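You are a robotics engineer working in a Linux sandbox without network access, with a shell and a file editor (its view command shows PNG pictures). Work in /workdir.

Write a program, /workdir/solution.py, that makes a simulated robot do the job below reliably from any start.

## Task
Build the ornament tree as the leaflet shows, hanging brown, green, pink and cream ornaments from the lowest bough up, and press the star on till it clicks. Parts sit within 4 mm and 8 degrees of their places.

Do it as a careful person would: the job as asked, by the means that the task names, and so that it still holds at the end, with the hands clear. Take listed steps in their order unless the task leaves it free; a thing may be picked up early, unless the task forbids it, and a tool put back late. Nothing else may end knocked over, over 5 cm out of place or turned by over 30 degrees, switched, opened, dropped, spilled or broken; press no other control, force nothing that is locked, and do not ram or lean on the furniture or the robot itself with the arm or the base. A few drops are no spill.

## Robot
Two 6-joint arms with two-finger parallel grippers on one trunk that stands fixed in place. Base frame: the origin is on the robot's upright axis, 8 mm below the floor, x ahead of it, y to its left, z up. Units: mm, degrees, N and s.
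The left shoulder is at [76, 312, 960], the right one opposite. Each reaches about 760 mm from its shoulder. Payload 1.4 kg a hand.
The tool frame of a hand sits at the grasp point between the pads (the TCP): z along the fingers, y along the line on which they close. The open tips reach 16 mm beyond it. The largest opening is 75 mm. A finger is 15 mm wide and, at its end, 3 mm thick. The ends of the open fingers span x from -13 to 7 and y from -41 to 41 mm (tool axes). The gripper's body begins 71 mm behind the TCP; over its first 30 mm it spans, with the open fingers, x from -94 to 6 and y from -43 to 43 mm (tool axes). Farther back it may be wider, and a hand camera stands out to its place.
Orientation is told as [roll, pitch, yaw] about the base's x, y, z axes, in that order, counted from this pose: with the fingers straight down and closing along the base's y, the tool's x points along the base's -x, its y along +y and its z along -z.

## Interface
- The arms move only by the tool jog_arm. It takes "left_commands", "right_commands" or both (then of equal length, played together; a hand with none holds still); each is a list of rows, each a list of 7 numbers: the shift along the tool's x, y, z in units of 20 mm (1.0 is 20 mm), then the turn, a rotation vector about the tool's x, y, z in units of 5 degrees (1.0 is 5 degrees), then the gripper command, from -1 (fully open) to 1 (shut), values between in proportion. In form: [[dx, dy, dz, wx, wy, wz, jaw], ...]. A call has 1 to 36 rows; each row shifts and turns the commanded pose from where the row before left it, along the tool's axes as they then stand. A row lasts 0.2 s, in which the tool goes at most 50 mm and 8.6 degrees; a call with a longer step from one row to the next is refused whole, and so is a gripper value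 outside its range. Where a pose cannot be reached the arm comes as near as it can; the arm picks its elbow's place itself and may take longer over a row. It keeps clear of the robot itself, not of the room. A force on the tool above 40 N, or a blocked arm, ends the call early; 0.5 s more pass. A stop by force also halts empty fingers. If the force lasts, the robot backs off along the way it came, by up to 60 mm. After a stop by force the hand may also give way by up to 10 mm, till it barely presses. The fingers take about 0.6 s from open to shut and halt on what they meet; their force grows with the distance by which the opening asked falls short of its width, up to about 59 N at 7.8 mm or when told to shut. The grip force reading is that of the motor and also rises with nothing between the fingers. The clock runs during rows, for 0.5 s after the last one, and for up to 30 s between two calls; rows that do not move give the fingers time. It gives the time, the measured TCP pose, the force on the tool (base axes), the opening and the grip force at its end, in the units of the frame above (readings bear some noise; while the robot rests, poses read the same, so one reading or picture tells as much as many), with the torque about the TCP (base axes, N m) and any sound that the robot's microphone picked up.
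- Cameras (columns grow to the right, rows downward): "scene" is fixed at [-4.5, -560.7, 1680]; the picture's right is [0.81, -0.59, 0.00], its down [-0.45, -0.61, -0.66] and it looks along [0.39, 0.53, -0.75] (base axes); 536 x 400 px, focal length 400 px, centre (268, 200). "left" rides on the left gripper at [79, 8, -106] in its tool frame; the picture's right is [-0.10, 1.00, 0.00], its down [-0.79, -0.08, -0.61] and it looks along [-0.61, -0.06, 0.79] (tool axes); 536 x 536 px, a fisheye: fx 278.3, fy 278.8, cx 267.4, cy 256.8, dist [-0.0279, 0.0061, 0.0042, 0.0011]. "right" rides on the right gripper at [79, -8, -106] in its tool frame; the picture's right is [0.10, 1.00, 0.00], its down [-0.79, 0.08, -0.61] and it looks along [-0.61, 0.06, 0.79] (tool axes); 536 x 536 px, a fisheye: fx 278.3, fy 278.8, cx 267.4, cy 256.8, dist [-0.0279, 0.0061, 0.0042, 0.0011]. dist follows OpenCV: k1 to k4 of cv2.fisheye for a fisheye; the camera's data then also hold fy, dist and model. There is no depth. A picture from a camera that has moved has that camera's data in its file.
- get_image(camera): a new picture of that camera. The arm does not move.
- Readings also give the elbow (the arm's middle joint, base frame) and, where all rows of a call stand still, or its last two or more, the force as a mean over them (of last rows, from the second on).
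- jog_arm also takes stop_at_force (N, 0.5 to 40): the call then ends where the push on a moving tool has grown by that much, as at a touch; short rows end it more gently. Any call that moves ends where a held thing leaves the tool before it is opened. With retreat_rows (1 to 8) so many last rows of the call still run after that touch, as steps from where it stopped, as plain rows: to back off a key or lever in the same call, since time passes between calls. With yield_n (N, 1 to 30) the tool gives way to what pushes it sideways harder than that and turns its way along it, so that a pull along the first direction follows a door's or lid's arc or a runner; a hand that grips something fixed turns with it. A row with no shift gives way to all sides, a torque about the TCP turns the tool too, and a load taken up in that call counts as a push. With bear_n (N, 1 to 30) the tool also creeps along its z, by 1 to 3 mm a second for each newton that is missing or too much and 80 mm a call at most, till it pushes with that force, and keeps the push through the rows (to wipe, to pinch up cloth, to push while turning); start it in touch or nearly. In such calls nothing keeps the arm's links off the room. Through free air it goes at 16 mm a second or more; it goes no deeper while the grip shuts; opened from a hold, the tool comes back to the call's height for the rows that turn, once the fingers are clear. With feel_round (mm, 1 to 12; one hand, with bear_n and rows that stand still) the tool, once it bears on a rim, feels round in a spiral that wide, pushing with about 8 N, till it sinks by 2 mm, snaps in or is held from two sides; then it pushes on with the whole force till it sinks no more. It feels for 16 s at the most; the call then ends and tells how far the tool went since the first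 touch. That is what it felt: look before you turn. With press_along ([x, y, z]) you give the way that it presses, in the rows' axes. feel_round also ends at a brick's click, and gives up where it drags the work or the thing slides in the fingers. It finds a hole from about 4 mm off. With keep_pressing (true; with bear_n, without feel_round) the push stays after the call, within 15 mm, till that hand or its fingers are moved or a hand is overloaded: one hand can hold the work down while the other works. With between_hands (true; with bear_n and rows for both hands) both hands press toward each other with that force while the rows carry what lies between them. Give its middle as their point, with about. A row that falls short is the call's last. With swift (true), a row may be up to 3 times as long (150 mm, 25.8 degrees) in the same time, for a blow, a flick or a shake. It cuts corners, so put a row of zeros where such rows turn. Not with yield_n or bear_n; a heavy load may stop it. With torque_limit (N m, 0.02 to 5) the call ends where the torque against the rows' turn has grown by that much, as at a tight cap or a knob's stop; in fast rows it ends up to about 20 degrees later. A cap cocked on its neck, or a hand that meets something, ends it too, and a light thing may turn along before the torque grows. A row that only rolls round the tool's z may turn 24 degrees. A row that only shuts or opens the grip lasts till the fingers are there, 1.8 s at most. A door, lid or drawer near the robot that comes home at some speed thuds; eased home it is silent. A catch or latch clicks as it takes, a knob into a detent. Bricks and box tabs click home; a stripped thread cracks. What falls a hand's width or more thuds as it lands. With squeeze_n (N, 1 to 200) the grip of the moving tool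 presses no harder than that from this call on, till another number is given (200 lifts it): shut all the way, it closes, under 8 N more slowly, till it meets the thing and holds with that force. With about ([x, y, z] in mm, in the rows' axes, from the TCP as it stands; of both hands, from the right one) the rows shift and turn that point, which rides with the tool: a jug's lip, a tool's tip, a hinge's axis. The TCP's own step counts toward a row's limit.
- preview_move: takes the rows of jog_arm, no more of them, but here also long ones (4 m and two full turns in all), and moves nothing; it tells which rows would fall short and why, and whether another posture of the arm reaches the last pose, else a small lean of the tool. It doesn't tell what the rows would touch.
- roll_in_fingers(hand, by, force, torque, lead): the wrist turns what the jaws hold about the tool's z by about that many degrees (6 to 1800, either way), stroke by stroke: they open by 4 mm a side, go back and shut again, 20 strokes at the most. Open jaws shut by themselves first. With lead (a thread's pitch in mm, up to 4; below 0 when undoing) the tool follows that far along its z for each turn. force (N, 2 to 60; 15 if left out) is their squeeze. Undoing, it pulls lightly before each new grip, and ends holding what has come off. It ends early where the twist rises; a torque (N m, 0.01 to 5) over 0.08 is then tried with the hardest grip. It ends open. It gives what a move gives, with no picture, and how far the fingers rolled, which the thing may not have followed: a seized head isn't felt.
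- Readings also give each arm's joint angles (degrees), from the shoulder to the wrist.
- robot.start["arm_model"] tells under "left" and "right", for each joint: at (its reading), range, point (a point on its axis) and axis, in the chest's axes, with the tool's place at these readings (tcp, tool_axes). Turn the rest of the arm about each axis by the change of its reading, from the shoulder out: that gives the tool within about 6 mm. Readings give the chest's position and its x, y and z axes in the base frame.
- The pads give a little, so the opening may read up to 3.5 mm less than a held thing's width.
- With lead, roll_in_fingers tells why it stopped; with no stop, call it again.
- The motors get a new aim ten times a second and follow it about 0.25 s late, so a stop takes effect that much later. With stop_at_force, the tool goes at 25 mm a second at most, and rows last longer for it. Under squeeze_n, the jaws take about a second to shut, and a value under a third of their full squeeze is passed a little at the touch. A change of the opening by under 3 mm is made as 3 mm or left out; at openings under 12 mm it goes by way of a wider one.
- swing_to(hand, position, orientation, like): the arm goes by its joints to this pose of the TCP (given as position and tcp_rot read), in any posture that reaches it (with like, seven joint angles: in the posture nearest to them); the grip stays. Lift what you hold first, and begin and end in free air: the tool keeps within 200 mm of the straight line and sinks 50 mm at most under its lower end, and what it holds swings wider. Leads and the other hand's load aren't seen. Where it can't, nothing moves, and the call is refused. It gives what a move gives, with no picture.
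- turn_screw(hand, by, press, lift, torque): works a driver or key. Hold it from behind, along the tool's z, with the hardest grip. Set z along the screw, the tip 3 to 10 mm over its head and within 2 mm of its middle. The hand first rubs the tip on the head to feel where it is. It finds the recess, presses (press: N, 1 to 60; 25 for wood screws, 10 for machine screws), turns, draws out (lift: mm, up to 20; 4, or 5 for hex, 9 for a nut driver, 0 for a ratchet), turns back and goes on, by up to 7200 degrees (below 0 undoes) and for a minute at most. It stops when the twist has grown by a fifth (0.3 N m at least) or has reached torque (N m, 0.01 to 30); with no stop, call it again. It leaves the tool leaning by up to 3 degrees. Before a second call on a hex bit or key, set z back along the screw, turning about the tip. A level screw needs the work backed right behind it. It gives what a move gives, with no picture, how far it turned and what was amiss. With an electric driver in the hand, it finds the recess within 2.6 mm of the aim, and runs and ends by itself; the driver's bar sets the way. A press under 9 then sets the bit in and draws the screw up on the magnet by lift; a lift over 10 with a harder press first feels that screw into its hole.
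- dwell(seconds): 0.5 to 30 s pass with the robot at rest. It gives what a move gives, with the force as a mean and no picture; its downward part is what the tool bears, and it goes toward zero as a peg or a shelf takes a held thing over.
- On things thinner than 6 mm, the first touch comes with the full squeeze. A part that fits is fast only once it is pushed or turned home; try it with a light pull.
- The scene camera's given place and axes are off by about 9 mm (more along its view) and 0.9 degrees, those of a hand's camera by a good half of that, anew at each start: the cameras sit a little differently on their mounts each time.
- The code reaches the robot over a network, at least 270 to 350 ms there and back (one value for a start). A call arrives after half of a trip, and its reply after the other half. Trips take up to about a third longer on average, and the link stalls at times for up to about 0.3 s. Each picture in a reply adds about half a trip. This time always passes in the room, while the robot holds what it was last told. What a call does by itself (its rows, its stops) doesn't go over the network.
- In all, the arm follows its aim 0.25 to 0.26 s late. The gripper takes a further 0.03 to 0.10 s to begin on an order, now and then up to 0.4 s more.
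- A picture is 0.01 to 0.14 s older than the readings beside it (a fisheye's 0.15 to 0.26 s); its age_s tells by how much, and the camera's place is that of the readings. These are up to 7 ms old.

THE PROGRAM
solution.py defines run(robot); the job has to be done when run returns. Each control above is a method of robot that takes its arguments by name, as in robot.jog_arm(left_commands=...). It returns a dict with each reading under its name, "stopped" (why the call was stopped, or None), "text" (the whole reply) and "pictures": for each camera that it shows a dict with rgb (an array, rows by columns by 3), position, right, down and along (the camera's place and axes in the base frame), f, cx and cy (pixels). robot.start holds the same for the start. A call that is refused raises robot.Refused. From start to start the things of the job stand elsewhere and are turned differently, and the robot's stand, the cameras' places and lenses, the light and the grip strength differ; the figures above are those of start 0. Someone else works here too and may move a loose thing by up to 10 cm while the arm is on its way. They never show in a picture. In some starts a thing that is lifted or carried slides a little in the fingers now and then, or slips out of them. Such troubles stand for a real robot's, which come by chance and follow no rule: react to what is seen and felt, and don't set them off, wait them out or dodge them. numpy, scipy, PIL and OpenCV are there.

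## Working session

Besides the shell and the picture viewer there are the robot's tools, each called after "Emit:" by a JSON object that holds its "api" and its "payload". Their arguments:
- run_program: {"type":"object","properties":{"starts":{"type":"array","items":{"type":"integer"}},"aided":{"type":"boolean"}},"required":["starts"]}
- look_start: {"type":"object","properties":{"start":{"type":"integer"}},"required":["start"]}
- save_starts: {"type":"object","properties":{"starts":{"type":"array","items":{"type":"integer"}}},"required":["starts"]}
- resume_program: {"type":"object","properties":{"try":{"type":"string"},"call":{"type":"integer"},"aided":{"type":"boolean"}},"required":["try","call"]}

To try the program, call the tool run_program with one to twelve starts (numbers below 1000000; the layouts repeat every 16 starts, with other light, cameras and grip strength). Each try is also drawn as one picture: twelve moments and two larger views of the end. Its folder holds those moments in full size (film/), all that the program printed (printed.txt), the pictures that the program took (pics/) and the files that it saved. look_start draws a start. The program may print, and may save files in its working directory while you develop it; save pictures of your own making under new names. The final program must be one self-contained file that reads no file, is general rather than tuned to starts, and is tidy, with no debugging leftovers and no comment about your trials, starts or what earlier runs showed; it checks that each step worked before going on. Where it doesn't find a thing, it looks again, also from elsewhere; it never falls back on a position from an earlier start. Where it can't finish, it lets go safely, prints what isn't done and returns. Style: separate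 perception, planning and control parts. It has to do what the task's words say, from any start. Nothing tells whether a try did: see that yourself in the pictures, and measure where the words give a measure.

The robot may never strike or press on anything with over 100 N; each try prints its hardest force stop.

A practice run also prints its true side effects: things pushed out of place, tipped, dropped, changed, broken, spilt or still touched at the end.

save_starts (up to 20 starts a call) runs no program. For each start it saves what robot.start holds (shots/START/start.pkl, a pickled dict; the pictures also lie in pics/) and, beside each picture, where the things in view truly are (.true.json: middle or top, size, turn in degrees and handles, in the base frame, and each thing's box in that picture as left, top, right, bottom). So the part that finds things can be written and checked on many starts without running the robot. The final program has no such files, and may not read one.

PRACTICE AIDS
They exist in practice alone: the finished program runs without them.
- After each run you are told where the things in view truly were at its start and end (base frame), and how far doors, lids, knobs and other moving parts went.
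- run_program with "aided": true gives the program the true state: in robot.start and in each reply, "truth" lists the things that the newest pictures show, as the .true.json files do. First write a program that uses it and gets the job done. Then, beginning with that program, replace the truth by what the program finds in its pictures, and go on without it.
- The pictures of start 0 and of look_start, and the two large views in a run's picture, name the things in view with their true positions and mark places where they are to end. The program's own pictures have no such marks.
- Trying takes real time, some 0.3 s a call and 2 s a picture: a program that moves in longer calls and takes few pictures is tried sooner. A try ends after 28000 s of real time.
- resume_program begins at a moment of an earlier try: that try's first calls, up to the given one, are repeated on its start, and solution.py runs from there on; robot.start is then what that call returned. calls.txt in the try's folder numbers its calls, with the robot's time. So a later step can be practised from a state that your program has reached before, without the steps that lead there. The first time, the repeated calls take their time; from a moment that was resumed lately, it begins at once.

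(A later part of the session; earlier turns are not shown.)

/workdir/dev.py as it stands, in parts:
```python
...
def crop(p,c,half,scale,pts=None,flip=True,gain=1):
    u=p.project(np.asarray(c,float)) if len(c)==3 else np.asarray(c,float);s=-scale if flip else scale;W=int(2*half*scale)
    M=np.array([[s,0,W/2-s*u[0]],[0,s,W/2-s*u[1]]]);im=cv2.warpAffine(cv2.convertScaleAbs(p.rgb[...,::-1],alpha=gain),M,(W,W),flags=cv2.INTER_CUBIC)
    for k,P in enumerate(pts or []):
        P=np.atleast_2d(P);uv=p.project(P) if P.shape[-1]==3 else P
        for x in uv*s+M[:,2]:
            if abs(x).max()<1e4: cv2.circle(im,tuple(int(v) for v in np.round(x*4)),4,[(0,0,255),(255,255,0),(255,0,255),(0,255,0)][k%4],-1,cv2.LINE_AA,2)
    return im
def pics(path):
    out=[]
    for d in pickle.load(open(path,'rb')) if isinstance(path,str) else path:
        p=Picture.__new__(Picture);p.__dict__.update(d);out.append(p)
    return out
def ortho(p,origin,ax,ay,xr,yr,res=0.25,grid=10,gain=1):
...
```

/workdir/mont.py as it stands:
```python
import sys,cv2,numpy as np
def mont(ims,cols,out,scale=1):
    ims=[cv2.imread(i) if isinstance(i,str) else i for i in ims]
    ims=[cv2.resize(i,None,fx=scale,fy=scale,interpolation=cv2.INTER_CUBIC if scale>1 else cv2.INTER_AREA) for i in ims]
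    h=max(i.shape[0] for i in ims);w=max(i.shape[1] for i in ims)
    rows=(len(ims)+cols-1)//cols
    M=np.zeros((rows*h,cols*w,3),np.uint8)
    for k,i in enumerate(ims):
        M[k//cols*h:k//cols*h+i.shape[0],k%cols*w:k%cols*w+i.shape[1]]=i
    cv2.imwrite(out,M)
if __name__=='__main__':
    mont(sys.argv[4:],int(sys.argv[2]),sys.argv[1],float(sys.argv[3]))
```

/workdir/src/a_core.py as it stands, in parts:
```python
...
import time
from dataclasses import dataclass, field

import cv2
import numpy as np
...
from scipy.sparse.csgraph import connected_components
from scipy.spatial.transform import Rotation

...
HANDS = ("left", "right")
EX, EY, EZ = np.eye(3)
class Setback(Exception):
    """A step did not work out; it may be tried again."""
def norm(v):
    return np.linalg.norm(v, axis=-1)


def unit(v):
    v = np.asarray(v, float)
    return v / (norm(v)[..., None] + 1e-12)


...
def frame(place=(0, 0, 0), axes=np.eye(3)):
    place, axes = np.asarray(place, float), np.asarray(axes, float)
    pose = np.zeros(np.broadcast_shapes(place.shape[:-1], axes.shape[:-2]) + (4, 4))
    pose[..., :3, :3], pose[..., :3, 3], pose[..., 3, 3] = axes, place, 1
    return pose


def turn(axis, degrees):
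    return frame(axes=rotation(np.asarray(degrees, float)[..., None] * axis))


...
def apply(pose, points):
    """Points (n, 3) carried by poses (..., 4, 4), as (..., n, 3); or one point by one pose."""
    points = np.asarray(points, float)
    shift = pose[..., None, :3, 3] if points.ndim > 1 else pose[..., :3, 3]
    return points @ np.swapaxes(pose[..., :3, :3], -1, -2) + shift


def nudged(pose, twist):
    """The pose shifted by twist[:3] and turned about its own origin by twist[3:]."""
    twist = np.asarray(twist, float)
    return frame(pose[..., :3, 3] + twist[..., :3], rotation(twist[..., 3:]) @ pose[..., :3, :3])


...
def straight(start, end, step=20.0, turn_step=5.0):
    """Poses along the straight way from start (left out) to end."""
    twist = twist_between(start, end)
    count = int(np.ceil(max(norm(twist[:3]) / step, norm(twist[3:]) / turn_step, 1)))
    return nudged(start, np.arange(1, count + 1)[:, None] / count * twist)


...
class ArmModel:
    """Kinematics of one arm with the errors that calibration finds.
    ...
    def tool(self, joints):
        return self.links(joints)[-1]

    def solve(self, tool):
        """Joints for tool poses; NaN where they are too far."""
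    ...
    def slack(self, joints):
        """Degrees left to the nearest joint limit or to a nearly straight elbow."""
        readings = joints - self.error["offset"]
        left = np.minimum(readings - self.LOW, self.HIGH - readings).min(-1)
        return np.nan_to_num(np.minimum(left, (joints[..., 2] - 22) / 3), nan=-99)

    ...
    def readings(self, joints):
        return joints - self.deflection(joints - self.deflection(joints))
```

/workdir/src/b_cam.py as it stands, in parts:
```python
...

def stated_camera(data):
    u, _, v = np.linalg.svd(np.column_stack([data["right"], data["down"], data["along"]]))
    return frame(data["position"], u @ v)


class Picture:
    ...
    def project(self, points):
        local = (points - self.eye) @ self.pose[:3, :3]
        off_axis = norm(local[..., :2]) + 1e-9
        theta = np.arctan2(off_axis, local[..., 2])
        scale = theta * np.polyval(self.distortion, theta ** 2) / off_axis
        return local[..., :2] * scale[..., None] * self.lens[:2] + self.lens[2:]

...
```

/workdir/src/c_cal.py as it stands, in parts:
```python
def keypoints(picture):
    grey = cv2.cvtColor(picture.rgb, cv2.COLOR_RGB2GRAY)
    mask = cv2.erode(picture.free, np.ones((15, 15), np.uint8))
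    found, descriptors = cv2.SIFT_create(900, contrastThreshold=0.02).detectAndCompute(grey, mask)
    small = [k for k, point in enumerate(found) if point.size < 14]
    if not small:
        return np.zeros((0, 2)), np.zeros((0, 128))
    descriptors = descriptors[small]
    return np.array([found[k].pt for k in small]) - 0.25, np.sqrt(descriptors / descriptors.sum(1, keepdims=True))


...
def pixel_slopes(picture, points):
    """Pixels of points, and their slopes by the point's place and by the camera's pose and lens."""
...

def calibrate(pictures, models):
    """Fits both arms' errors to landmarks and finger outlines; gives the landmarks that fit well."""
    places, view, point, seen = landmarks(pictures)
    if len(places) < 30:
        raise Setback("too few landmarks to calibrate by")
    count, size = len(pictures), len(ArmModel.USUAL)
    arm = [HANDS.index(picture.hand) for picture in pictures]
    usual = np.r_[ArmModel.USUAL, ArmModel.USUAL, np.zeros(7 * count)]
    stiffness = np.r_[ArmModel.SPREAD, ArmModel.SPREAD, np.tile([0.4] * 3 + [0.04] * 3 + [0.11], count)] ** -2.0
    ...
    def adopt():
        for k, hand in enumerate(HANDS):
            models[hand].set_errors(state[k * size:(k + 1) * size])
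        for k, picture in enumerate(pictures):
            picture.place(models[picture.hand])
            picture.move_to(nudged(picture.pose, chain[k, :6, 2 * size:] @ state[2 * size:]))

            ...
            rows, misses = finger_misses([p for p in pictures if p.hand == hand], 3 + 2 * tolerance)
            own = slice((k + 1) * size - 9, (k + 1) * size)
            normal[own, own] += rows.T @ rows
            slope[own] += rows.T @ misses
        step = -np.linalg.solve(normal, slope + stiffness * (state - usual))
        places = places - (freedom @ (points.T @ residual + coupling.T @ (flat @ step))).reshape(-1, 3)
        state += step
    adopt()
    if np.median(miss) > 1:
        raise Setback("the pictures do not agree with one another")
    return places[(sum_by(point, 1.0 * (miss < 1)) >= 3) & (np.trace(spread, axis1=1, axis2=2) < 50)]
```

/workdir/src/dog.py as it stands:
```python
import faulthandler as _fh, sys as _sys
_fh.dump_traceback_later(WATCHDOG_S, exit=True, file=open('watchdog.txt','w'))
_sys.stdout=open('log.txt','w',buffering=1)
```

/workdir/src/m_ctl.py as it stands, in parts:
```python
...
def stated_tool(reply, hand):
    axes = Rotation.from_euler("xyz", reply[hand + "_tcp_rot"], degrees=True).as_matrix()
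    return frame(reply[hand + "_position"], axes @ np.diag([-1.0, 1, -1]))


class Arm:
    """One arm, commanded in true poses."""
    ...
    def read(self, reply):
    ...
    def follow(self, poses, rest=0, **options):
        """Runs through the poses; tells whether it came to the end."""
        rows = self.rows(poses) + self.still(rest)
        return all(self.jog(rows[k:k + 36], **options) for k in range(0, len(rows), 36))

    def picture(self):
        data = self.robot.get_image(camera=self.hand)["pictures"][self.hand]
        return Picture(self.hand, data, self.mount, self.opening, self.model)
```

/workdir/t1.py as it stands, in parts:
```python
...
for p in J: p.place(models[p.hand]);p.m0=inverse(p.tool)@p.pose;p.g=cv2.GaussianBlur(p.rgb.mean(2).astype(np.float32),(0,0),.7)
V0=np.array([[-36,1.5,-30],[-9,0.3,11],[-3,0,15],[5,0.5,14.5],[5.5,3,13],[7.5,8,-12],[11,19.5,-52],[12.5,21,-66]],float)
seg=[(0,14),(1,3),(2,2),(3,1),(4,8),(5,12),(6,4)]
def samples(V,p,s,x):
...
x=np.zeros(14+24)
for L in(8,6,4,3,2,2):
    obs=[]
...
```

View /workdir/v/a.png

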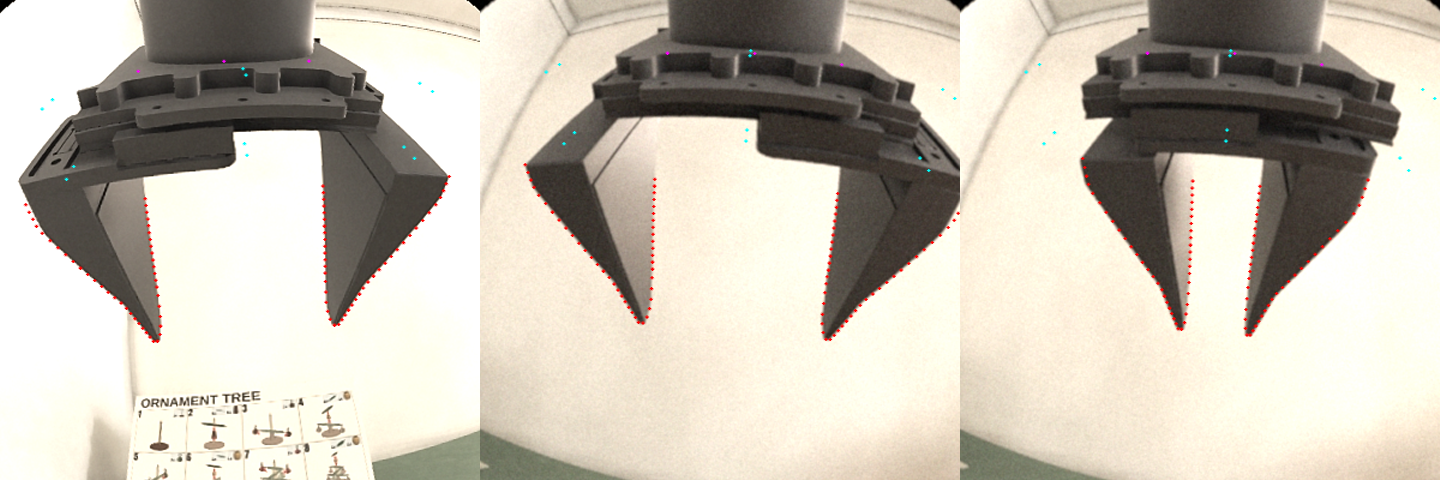

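```bash
cd /workdir; sed -i 's/\[2\]\*24/[6]*24/; s/for L in(8,6,4,3,2,2)/for L in(8,8,8,6,4,3,2,2)/; s/\[11,19.5,-52\],\[12.5,21,-66\]/[16,17.5,-56],[17,18,-67]/' t1.py; timeout 500 python3 t1.py | tail -11;  sed 's/,(5,12),(6,4)\]/]/' t1.py > t2.py;  timeout 500 python3 t2.py | tail -11
```

```text
0.35458578541219543
[[-0.29  0.42 -1.16  0.32 -0.15 -0.05  0.01]
 [-0.39 -0.33 -1.14 -0.22 -0.4   0.05  0.01]]
[[-39.54   1.46 -24.74]
 [-14.65  -0.11   3.22]
 [ -0.51   0.13  17.6 ]
 [ 20.13   1.21   3.05]
 [  6.79   2.56  10.32]
 [  8.32   6.48 -15.65]
 [  7.98  22.4  -53.19]
 [ 11.42  22.24 -70.69]]
0.2833403325195354
[[-0.16  0.28 -0.68  0.21  0.1   0.04  0.01]
 [-0.04 -0.23 -0.44 -0.14  0.07 -0.03  0.01]]
[[ -43.33    1.76  -28.52]
 [ -15.08   -0.1     2.53]
 [  -3.59    0.19   15.95]
 [  -3.65   -1.52   13.71]
 [  14.48    2.61   13.12]
 [  14.61   28.54 -101.85]
 [  16.     17.5   -56.  ]
 [  17.     18.    -67.  ]]
```

```bash
cd /workdir
cat > t1.py <<'E'
exec(open('dev.py').read())
ims=[]
for s in range(16):
    d=pickle.load(open(f'shots/{s}/start.pkl','rb'));c=d['pictures']['scene'];T=json.load(open(f'shots/{s}/pics/000_scene.true.json'))['things'];z=T[0]['foot_top_z'][0]
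    X,Y=np.meshgrid(np.arange(1100,-100,-4.),np.arange(1100,-800,-4.),indexing='ij');C=stated_camera(c);l=(np.stack([X,Y,0*X+z],-1)-C[:3,3])@C[:3,:3]
    im=cv2.remap(c['rgb'][...,::-1].copy(),np.float32(l[...,:2]/l[...,2:]*c['f']+[268,200]),None,cv2.INTER_LINEAR)
    for x in range(0,1100,100):
        for y in range(-700,1100,100): cv2.circle(im,((1100-y)//4,(1100-x)//4),2 if x%500==0 and y%500==0 else 1,(0,0,255) if x*y==0 else (255,255,0),-1)
    ims.append(im)
    for ss,uvs in {0:[(110,146)],3:[(0,195),(327,335),(270,400)],9:[(127,248),(364,262),(361,327),(114,286),(233,296)],4:[(115,208),(157,188),(352,324)],13:[(135,86),(214,91)]}.items():
        if ss==s:
            for u,v in uvs: r=C[:3,:3]@[(u-268)/c['f'],(v-200)/c['f'],1];print(s,C[:3,3]+r*(893-C[2,3])/r[2])
mont(ims,4,'v/a.png')
E
python3 t1.py
```

```text
0 [150.56 436.72 893.  ]
3 [-69.82 399.09 893.  ]
3 [ 145.46 -443.46  893.  ]
3 [ -25.16 -451.83  893.  ]
4 [-105.86  372.81  893.  ]
4 [ 55.16 399.53 893.  ]
4 [ 166.63 -432.63  893.  ]
9 [ 49.03 435.7  893.  ]
9 [ 171.84 -418.05  893.  ]
9 [-138.06 -436.91  893.  ]
9 [-146.89  390.34  893.  ]
9 [-99.73 -13.23 893.  ]
13 [-72.23 425.43 893.  ]
13 [175.72 411.85 893.  ]
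```

View /workdir/v/a.png

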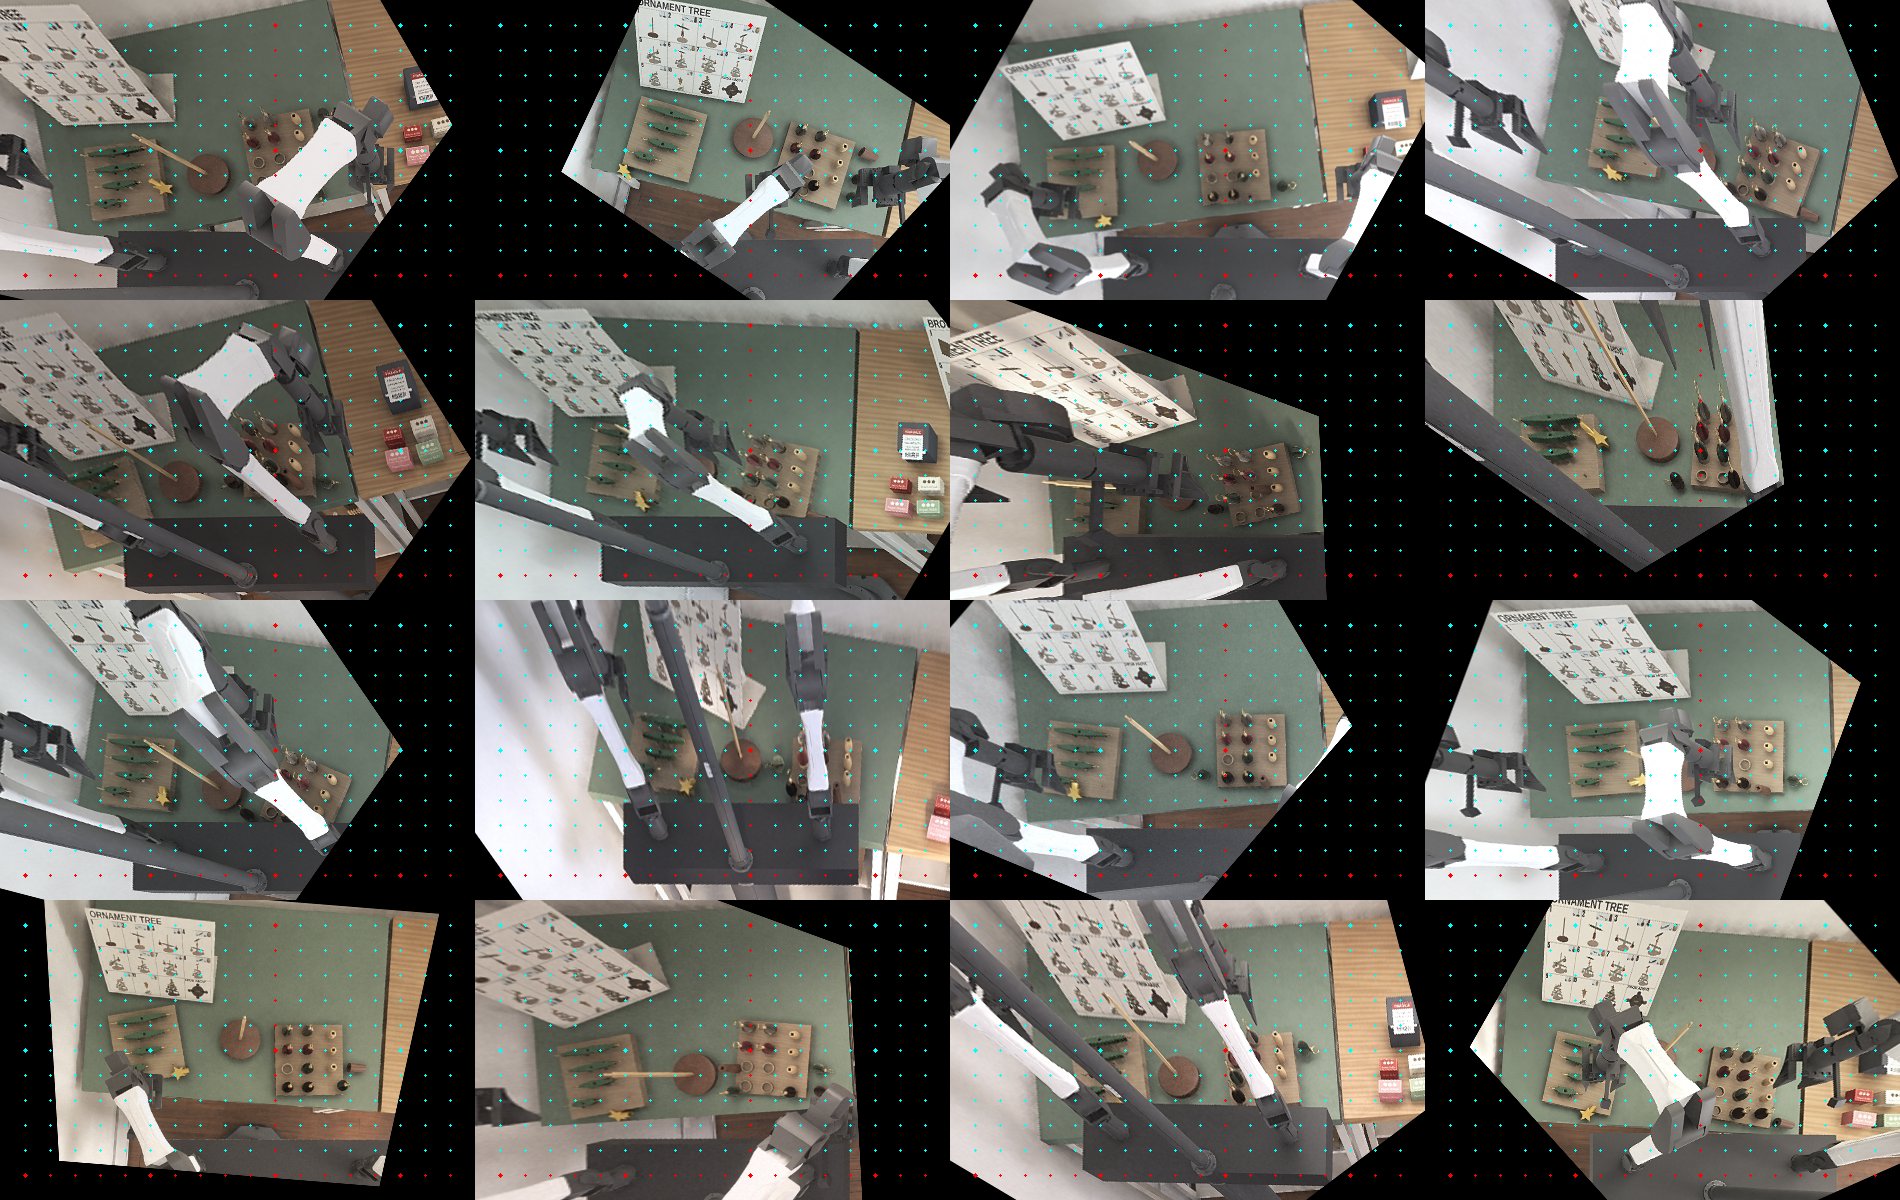

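```bash
cd /workdir; python3 - <<'E'
s=open('src/a_core.py').read()
s=s.replace("from dataclasses import dataclass, field\n","from dataclasses import dataclass, field\nfrom functools import cache, cached_property\n").replace("from scipy.spatial.transform","from scipy.spatial import ConvexHull\nfrom scipy.spatial.transform")
s+='''@dataclass
class Block:
    """An obstacle: a box, or a cylinder about z, grown by a radius."""

    pose: np.ndarray
    half: tuple = (0, 0, 0)
    radius: float = 0.0
    cylinder: bool = False

    def distance(self, points):
        local = abs((points - self.pose[:3, 3]) @ self.pose[:3, :3])
        if self.cylinder:
            beyond = np.stack([norm(local[..., :2]) - self.half[0], local[..., 2] - self.half[2]], -1)
        else:
            beyond = local - self.half
        return norm(np.maximum(beyond, 0)) + np.minimum(beyond.max(-1), 0) - self.radius

    def carried(self, pose):
        return Block(pose @ self.pose, self.half, self.radius, self.cylinder)


def box(low, high):
    return Block(frame(np.add(low, high) / 2), np.subtract(high, low) / 2)


'''
open('src/a_core.py','w').write(s)
s=open('src/b_cam.py').read()
s=s.replace('''def stated_camera''','''# Tool frame, y counted from the inner face: the edge that the camera sees of a fingertip, and a finger's corners.
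FINGERTIP = np.array([[-43.3, 1.76, -28.5], [-15, -0.1, 2.5], [-4, 0.15, 15.3],
                      [5, 0.2, 14.6], [8.3, 1.5, 12.5], [8.4, 6.5, -15.4]])
FINGER_CORNERS = np.vstack([FINGERTIP, [[9, 23, -55], [11, 23, -70], [12, 2, -70], [-70, 3, -65], [-70, 23, -70]]])


def along_line(corners, spacing):
    """Evenly spread points on a polyline, and its direction at each."""
    steps = np.diff(corners, axis=0)
    ends = np.cumsum(norm(steps))
    count = max(2, round(ends[-1] / spacing))
    run = (np.arange(count) + 0.5) * ends[-1] / count
    leg = np.searchsorted(ends, run)
    return corners[leg + 1] - (ends[leg] - run)[:, None] * unit(steps[leg]), unit(steps[leg])


def sample(image, pixels):
    """Interpolated values of an image at pixels (..., 2); zero outside it."""
    flat = np.asarray(pixels, np.float32).reshape(-1, 2)
    padded = np.pad(flat, ((0, 1024 - len(flat) % 1024), (0, 0))).reshape(-1, 1024, 2)
    values = cv2.remap(image, padded, None, cv2.INTER_LINEAR).reshape((-1,) + image.shape[2:])
    return values[:len(flat)].reshape(np.shape(pixels)[:-1] + image.shape[2:])


def stated_camera''')
s=s.rstrip('\n')+'''

    @cached_property
    def free(self):
        """Mask of the pixels that show the room rather than the hand or the lens's rim."""
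        mask = np.zeros(self.rgb.shape[:2], np.uint8)
        cv2.circle(mask, np.int32(self.lens[2:]), 288, 1, -1)
        side, half = (1 if self.hand == "left" else -1), self.opening / 2
        carriage = itertools.product((-5, 10), (side * (half + 21), side * (half - 36)), (-67, -76))
        body = itertools.product((-90, 4), (-45, 45), (-74, -93))
        wrist = itertools.product((-70, -16), (-29, 29), (-90, -190))
        fingers = [(FINGER_CORNERS + half * EY) * [1, sign, 1] for sign in (1, -1)]
        for corners in (*fingers, carriage, body, wrist):
            edges = [np.linspace(a, b, 5) for a, b in itertools.combinations(corners, 2)]
            pixels = self.project(apply(self.tool, np.concatenate(edges)))
            cv2.fillConvexPoly(mask, cv2.convexHull(np.int32(np.round(pixels))), 0)
        return mask


'''
open('src/b_cam.py','w').write(s)
s=open('src/c_cal.py').read()
s=s.replace('''def calibrate(''','''def finger_misses(pictures, reach):
    """How far the open fingertips' edges are drawn off the seen ones, and the slopes by mount and lens."""
    grey = cv2.GaussianBlur(np.float32(np.mean([picture.rgb.mean(2) for picture in pictures], 0)), (0, 0), 0.7)
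    picture, offsets = pictures[0], np.arange(-reach, reach, 0.1)
    rows, misses = [], []
    for sign in (1, -1):
        edge = apply(picture.tool, (FINGERTIP + picture.opening / 2 * EY) * [1, sign, 1])
        points, tangents = along_line(edge, 3)
        pixels, _, slopes = pixel_slopes(picture, points)
        outward = unit(picture.project(points + 0.1 * tangents) - pixels)[:, ::-1] * [sign, -sign]
        inside, outside = (sample(grey, pixels[:, None] + outward[:, None] * (offsets[:, None] + d)) for d in (-0.7, 0.7))
        miss = -offsets[(outside - inside).argmax(1)]
        weight = 1.2 / np.sqrt(1 + (6 * miss / reach) ** 2)
        slopes = (outward[:, None] @ slopes)[:, 0] * weight[:, None]
        axes = picture.tool[:3, :3]
        rows.append(np.column_stack([slopes[:, :3] @ axes, slopes[:, 3:6] @ axes, slopes[:, 6:]]))
        misses.append(miss * weight)
    return np.concatenate(rows), np.concatenate(misses)


def calibrate(''')
s=s.replace("    adopt()\n    if np.median","    adopt()\n    for picture in pictures:\n        del picture.free\n    if np.median").replace("np.ones((15, 15), np.uint8)","np.ones((35, 35), np.uint8)")
open('src/c_cal.py','w').write(s)
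s=open('src/m_ctl.py').read()
s=s.replace('''    def picture(self):''','''    def run_path(self, path):
        if not self.follow(self.model.tool(path), rest=1):
            raise Setback(f"the {self.hand} arm was held up on its way")

    def picture(self):''')
open('src/m_ctl.py','w').write(s)
E
cat > src/h_plan.py <<'E'
# =============================================================================
# Planning: clearance and paths
# =============================================================================

ROBOT_BODY = [box((-150, -440, 835), (158, 440, 895)), Block(frame([-100, 0, 1300]), (45, 45, 420), cylinder=True),
              *(Block(frame([60, y, 950]), (55, 55, 55), cylinder=True) for y in (300, -300))]
UNEXPLORED = [box((230, -900, 600), (1200, 900, 1022)), box((560, -900, 600), (1200, 900, 1110)),
              box((100, 570, 600), (1200, 900, 1600))]
PARKED = np.array([-35.0, -28, 100, 75, 90, -20])
FAR = 45.0


@cache
def hand_spheres(side, opening):
    """Spheres (x, y, z, radius) that fill the gripper and its camera, in the tool frame."""
    spheres = []
    for z, back, thickness in ((13.8, -5, 3), (7, -11, 3.7), (0, -17, 4.5), (-8, -25, 5.5), (-16, -32, 7),
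                               (-26, -41, 11), (-38, -53, 15), (-50, -70, 19), (-62, -96, 23)):
        radius, front = thickness / 2, 8 - z / 14
        for x in np.linspace(back + radius, front - radius, round((front - back) / max(thickness, 6.5))):
            spheres += [(x, sign * (opening / 2 + radius), z, radius) for sign in (1, -1)]
    spheres += [(x, y, -82, 16) for x in (-80, -56, -32, -6) for y in (-30, -10, 10, 30)]
    spheres += [(x, y, -80, 12) for x in (-87, -1) for y in (-37, 37)]
    spheres += [(-44, 0, z, 33) for z in (-110, -138, -166)] + [(-82, 0, -104, 18)]
    spheres += [(x, 5 * side, -124, 8) for x in (0, 15, 30, 45, 60)] + [(88, 9 * side, -120, 20)]
    return np.array(spheres, float)


LINK_SPHERES = {
    1: np.array([(0, 0, 170, 40), (0, 0, 264, 58)], float),
    2: np.array([(40, 0, 45, 55), (100, 0, 60, 40), (150, 0, 60, 40), (200, 0, 60, 40)], float),
    3: np.array([(0, 0, 0, 46), (30, 0, 45, 36), (74, 0, 52, 35), (74, 0, 78, 35)], float),
}


def carried_spheres(pose, spheres):
    centres = apply(pose, spheres[:, :3])
    return np.concatenate([centres, np.broadcast_to(spheres[:, 3:], centres.shape[:-1] + (1,))], -1)


def gaps(spheres, blocks):
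    """Each sphere's distance to the nearest block, up to FAR."""
    flat = spheres.reshape(-1, 4)
    x, y, z, radius = np.float32(flat.T, order="C")
    nearest = np.full(len(flat), FAR)
    for block in blocks:
        centre = np.float32(block.pose[:3, 3])
        extent = np.float32(abs(block.pose[:3, :3]) @ block.half + block.radius + FAR)
        near = np.flatnonzero((abs(z - centre[2]) - radius < extent[2]) & (abs(y - centre[1]) - radius < extent[1]))
        near = near[abs(x[near] - centre[0]) - radius[near] < extent[0]]
        if len(near):
            nearest[near] = np.minimum(nearest[near], block.distance(flat[near, :3]) - flat[near, 3])
    return nearest.reshape(spheres.shape[:-1])


def arm_blocks(model, joints):
    """An arm as an obstacle to the other one."""
    links = model.links(joints)
    spheres = np.concatenate([carried_spheres(links[k], spheres) for k, spheres in LINK_SPHERES.items()])
    hand = [box((-45, -50, -30), (12, 50, 18)), box((-98, -62, -95), (14, 62, -30)),
            box((-96, -34, -200), (-10, 34, -95)), box((-10, -30, -140), (108, 30, -100))]
    return [Block(frame(s[:3]), radius=s[3] + 10) for s in spheres] + [block.carried(links[-1]) for block in hand]


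@dataclass
class Space:
    """The room in which one arm moves, with its opening and with spheres round its load (tool frame)."""

    model: ArmModel
    blocks: list
    opening: float = 75.0
    load: np.ndarray = field(default_factory=lambda: np.zeros((0, 4)))

    def spheres(self, links):
        hand = np.vstack([hand_spheres(self.model.side, round(self.opening)), self.load])
        return np.concatenate([carried_spheres(links[k], s) for k, s in (*LINK_SPHERES.items(), (5, hand))], -2)

    def clearance(self, joints):
        """Free distance round the arm for each posture; far below zero if the joints do not allow it."""
        allowed = self.model.slack(joints) > 1
        links = self.model.links(joints[allowed])
        spheres = self.spheres(links)
        hand = spheres[:, sum(map(len, LINK_SPHERES.values())):]
        beside = (hand[..., :3] - links[1][:, None, :3, 3]) @ links[1][:, :3, :3]
        beside[..., 2] -= np.clip(beside[..., 2], 0, 264)
        result = np.full(allowed.shape, -99.0)
        result[allowed] = np.minimum(gaps(spheres, self.blocks).min(-1), (norm(beside) - hand[..., 3]).min(-1) - 50)
        return result

    def travel_of(self, joints):
        """How far any part of the arm goes from each posture to the next."""
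        return norm(np.diff(self.spheres(self.model.links(joints))[..., :3], axis=0)).max(-1)

    def between(self, start, end):
        return np.linspace(start, end, int(self.travel_of(np.linspace(start, end, 5)).sum() / 9) + 2)

    def corners(self, start, goal):
        """Postures joined by free straight legs, found by growing random trees from both ends."""
        ends = np.array([start, goal])
        at_ends = self.clearance(ends)
        places = self.model.tool(ends)[:, :3, 3]

        def free_part(a, b):
            joints = self.between(a, b)
            away = norm(self.model.tool(joints)[:, None, :3, 3] - places) + abs(joints[:, None] - ends).max(-1)
            free = self.clearance(joints) >= np.minimum((at_ends - 1.5 + 0.08 * away).min(1), 16)
            return joints[:np.argmin(np.r_[True, free[1:], False])], free[1:].all()

        if free_part(start, goal)[1]:
            return ends
        random = np.random.default_rng(0)
        trees = [[[start]], [[goal]]]
        for step in range(500):
            own, other = trees[step % 2], trees[1 - step % 2]
            if random.random() < 0.7:
                twist = np.r_[random.normal([0, 0, 90], 60), random.normal(0, 20, 3)] * random.uniform(0.3, 1.5)
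                aim = self.model.solve(nudged(self.model.tool(own[random.integers(len(own))][-1]), twist))
            else:
                aim = random.uniform([-70, -30, 50, 0, 50, -100], [70, 40, 130, 85, 130, 100])
            if np.isnan(aim).any():
                continue
            branch = min(own, key=lambda way: norm(way[-1] - aim))
            reached, _ = free_part(branch[-1], aim)
            if len(reached) < 3:
                continue
            own.append(branch + [reached[-1]])
            facing = min(other, key=lambda way: norm(way[-1] - reached[-1]) * random.uniform(0.6, 1))
            if free_part(reached[-1], facing[-1])[1]:
                way = (own[-1] + facing[::-1])[::-1 if step % 2 else 1]
                way = [q for a, b in itertools.pairwise(way) for q in np.linspace(a, b, 4)[:-1]] + [goal]
                kept = [0]
                for k in range(len(way) - 1):
                    if k == kept[-1]:
                        kept.append(next((j for j in range(len(way) - 1, k + 1, -1) if free_part(way[k], way[j])[1]), k + 1))
                return np.array(way)[kept]
        raise Setback("found no free way for the arm")

    def path(self, start, goal, speed=42.0):
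        """One posture for each row of a free way, slower near obstacles and at corners."""
        rows = []
        for a, b in itertools.pairwise(self.corners(start, goal)):
            joints = self.between(a, b)
            steps = self.travel_of(joints)
            run = np.r_[0, np.cumsum(steps)]
            pace = np.clip(np.minimum(1.2 * self.clearance(joints), 10 + np.minimum(run, 0.5 * (run[-1] - run))), 8, speed)
            clock = np.r_[0, np.cumsum(steps / pace[1:] + 1e-6)]
            share = np.interp(np.linspace(0, clock[-1], int(clock[-1]) + 2)[1:], clock, np.linspace(0, 1, len(clock)))
            rows.append(a + share[:, None] * (b - a))
        return np.concatenate(rows)


def tool_axes(heading, pitch, roll=0.0):
    """The tool pointing down, then rolled, pitched (below zero: pointing ahead) and headed."""
    return turn(EZ, heading) @ turn(EY, pitch) @ turn(EX, roll) @ turn(EY, 180)


def survey_postures(model):
    """Varied views of the table from above everything that stands on it."""
    views = [(300, 390, 1065, 25, -18, 0), (420, 400, 1065, 80, -20, -10), (420, 230, 1090, 55, -42, 10),
             (400, 300, 1062, 0, -16, 0), (320, 400, 1120, -20, -38, -12), (400, 380, 1065, -85, -22, 12),
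             (350, 170, 1065, -105, -18, 12), (400, 110, 1065, -40, -24, 0), (340, 110, 1075, 25, -32, -12)]
    side = model.side
    return model.solve(np.array([frame([x, side * y, z]) @ tool_axes(side * heading, pitch, side * roll)
                                 for x, y, z, heading, pitch, roll in views]))


E
cat > src/e4.py <<'E'
import pickle
def run(robot):
    arms={h:Arm(robot,h) for h in HANDS};P=[]
    def travel(a,q):
        o=arms[HANDS[a.hand=='left']];a.run_path(Space(a.model,ROBOT_BODY+UNEXPLORED+arm_blocks(o.model,o.joints)).path(a.joints,q));print(a.hand,a.reply['time_s'],a.tool[:3,3],a.force)
    try:
        for a in arms.values():
            print(a.follow(straight(a.tool,frame([*a.tool[:2,3],1065])@tool_axes(0,-25))))
        for a in arms.values(): travel(a,PARKED)
        for a in arms.values():
            for q in survey_postures(a.model): travel(a,q);P.append(a.picture())
            travel(a,PARKED)
    finally:
        print(a.reply['text']);pickle.dump([p.__dict__ for p in P],open('pics.pkl','wb'))
E
cat > t1.py <<'E'
exec(open('dev.py').read())
m=ArmModel('left');r=ArmModel('right');S=Space(m,ROBOT_BODY+UNEXPLORED+arm_blocks(r,PARKED))
q=np.vstack([PARKED,survey_postures(m),PARKED]);print(np.c_[q,m.slack(q),S.clearance(q)],m.tool(PARKED))
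t=time.time();print([len(S.path(a,b)) for a,b in zip(q,q[1:])],time.time()-t)
for s in [*range(16),28]:
    d=pickle.load(open(f'shots/{s}/start.pkl','rb'))
    for h in HANDS:
        M=ArmModel(h);T=stated_tool(d,h);q=M.solve(straight(T,frame([*T[:2,3],1065])@tool_axes(0,-25)));print(round(M.slack(q).min()),round(Space(M,ROBOT_BODY).clearance(q).min()),end=' | ')
E
timeout 300 python3 t1.py
```

```text
Traceback (most recent call last):
  File "/workdir/t1.py", line 3, in <module>
    q=np.vstack([PARKED,survey_postures(m),PARKED]);print(np.c_[q,m.slack(q),S.clearance(q)],m.tool(PARKED))
                                                                             ~~~~~~~~~~~^^^
  File "/workdir/src/h_plan.py", line 87, in clearance
    result[allowed] = np.minimum(gaps(spheres, self.blocks).min(-1), (norm(beside) - hand[..., 3]).min(-1) - 50)
                                 ~~~~^^^^^^^^^^^^^^^^^^^^^^
  File "/workdir/src/h_plan.py", line 44, in gaps
    x, y, z, radius = np.float32(flat.T, order="C")
                      ~~~~~~~~~~^^^^^^^^^^^^^^^^^^^
TypeError: function takes at most 1 argument (2 given)
```

```bash
cd /workdir; ls; ls src; wc -l src/*; cat mk.sh; cat src/dog.py
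```

```text
__pycache__
ba0.pkl
ba0.py
ba1.pkl
ba1.py
ba1b.py
ba2.py
ba2b.py
cal12.pkl
cal12b.pkl
dev.py
kin.py
mk.sh
mont.py
pics
runs
shots
solution.py
src
start0
t1.py
t2.py
v
a_core.py
b_cam.py
base.py
c_cal.py
dog.py
e1.py
e2.py
e3.py
e4.py
h_plan.py
m_ctl.py
x12.py
  237 src/a_core.py
   87 src/b_cam.py
   57 src/base.py
  153 src/c_cal.py
    3 src/dog.py
   16 src/e1.py
   26 src/e2.py
   28 src/e3.py
   14 src/e4.py
  166 src/h_plan.py
   68 src/m_ctl.py
   21 src/x12.py
  876 total
#!/bin/bash
# usage: mk.sh SECONDS file... ; builds a practice solution.py with a hard real-time watchdog
T=$1; shift
( sed "s/WATCHDOG_S/$T/" src/dog.py; cat "$@" ) > solution.py && python3 -m py_compile solution.py && date
import faulthandler as _fh, sys as _sys
_fh.dump_traceback_later(WATCHDOG_S, exit=True, file=open('watchdog.txt','w'))
_sys.stdout=open('log.txt','w',buffering=1)
```

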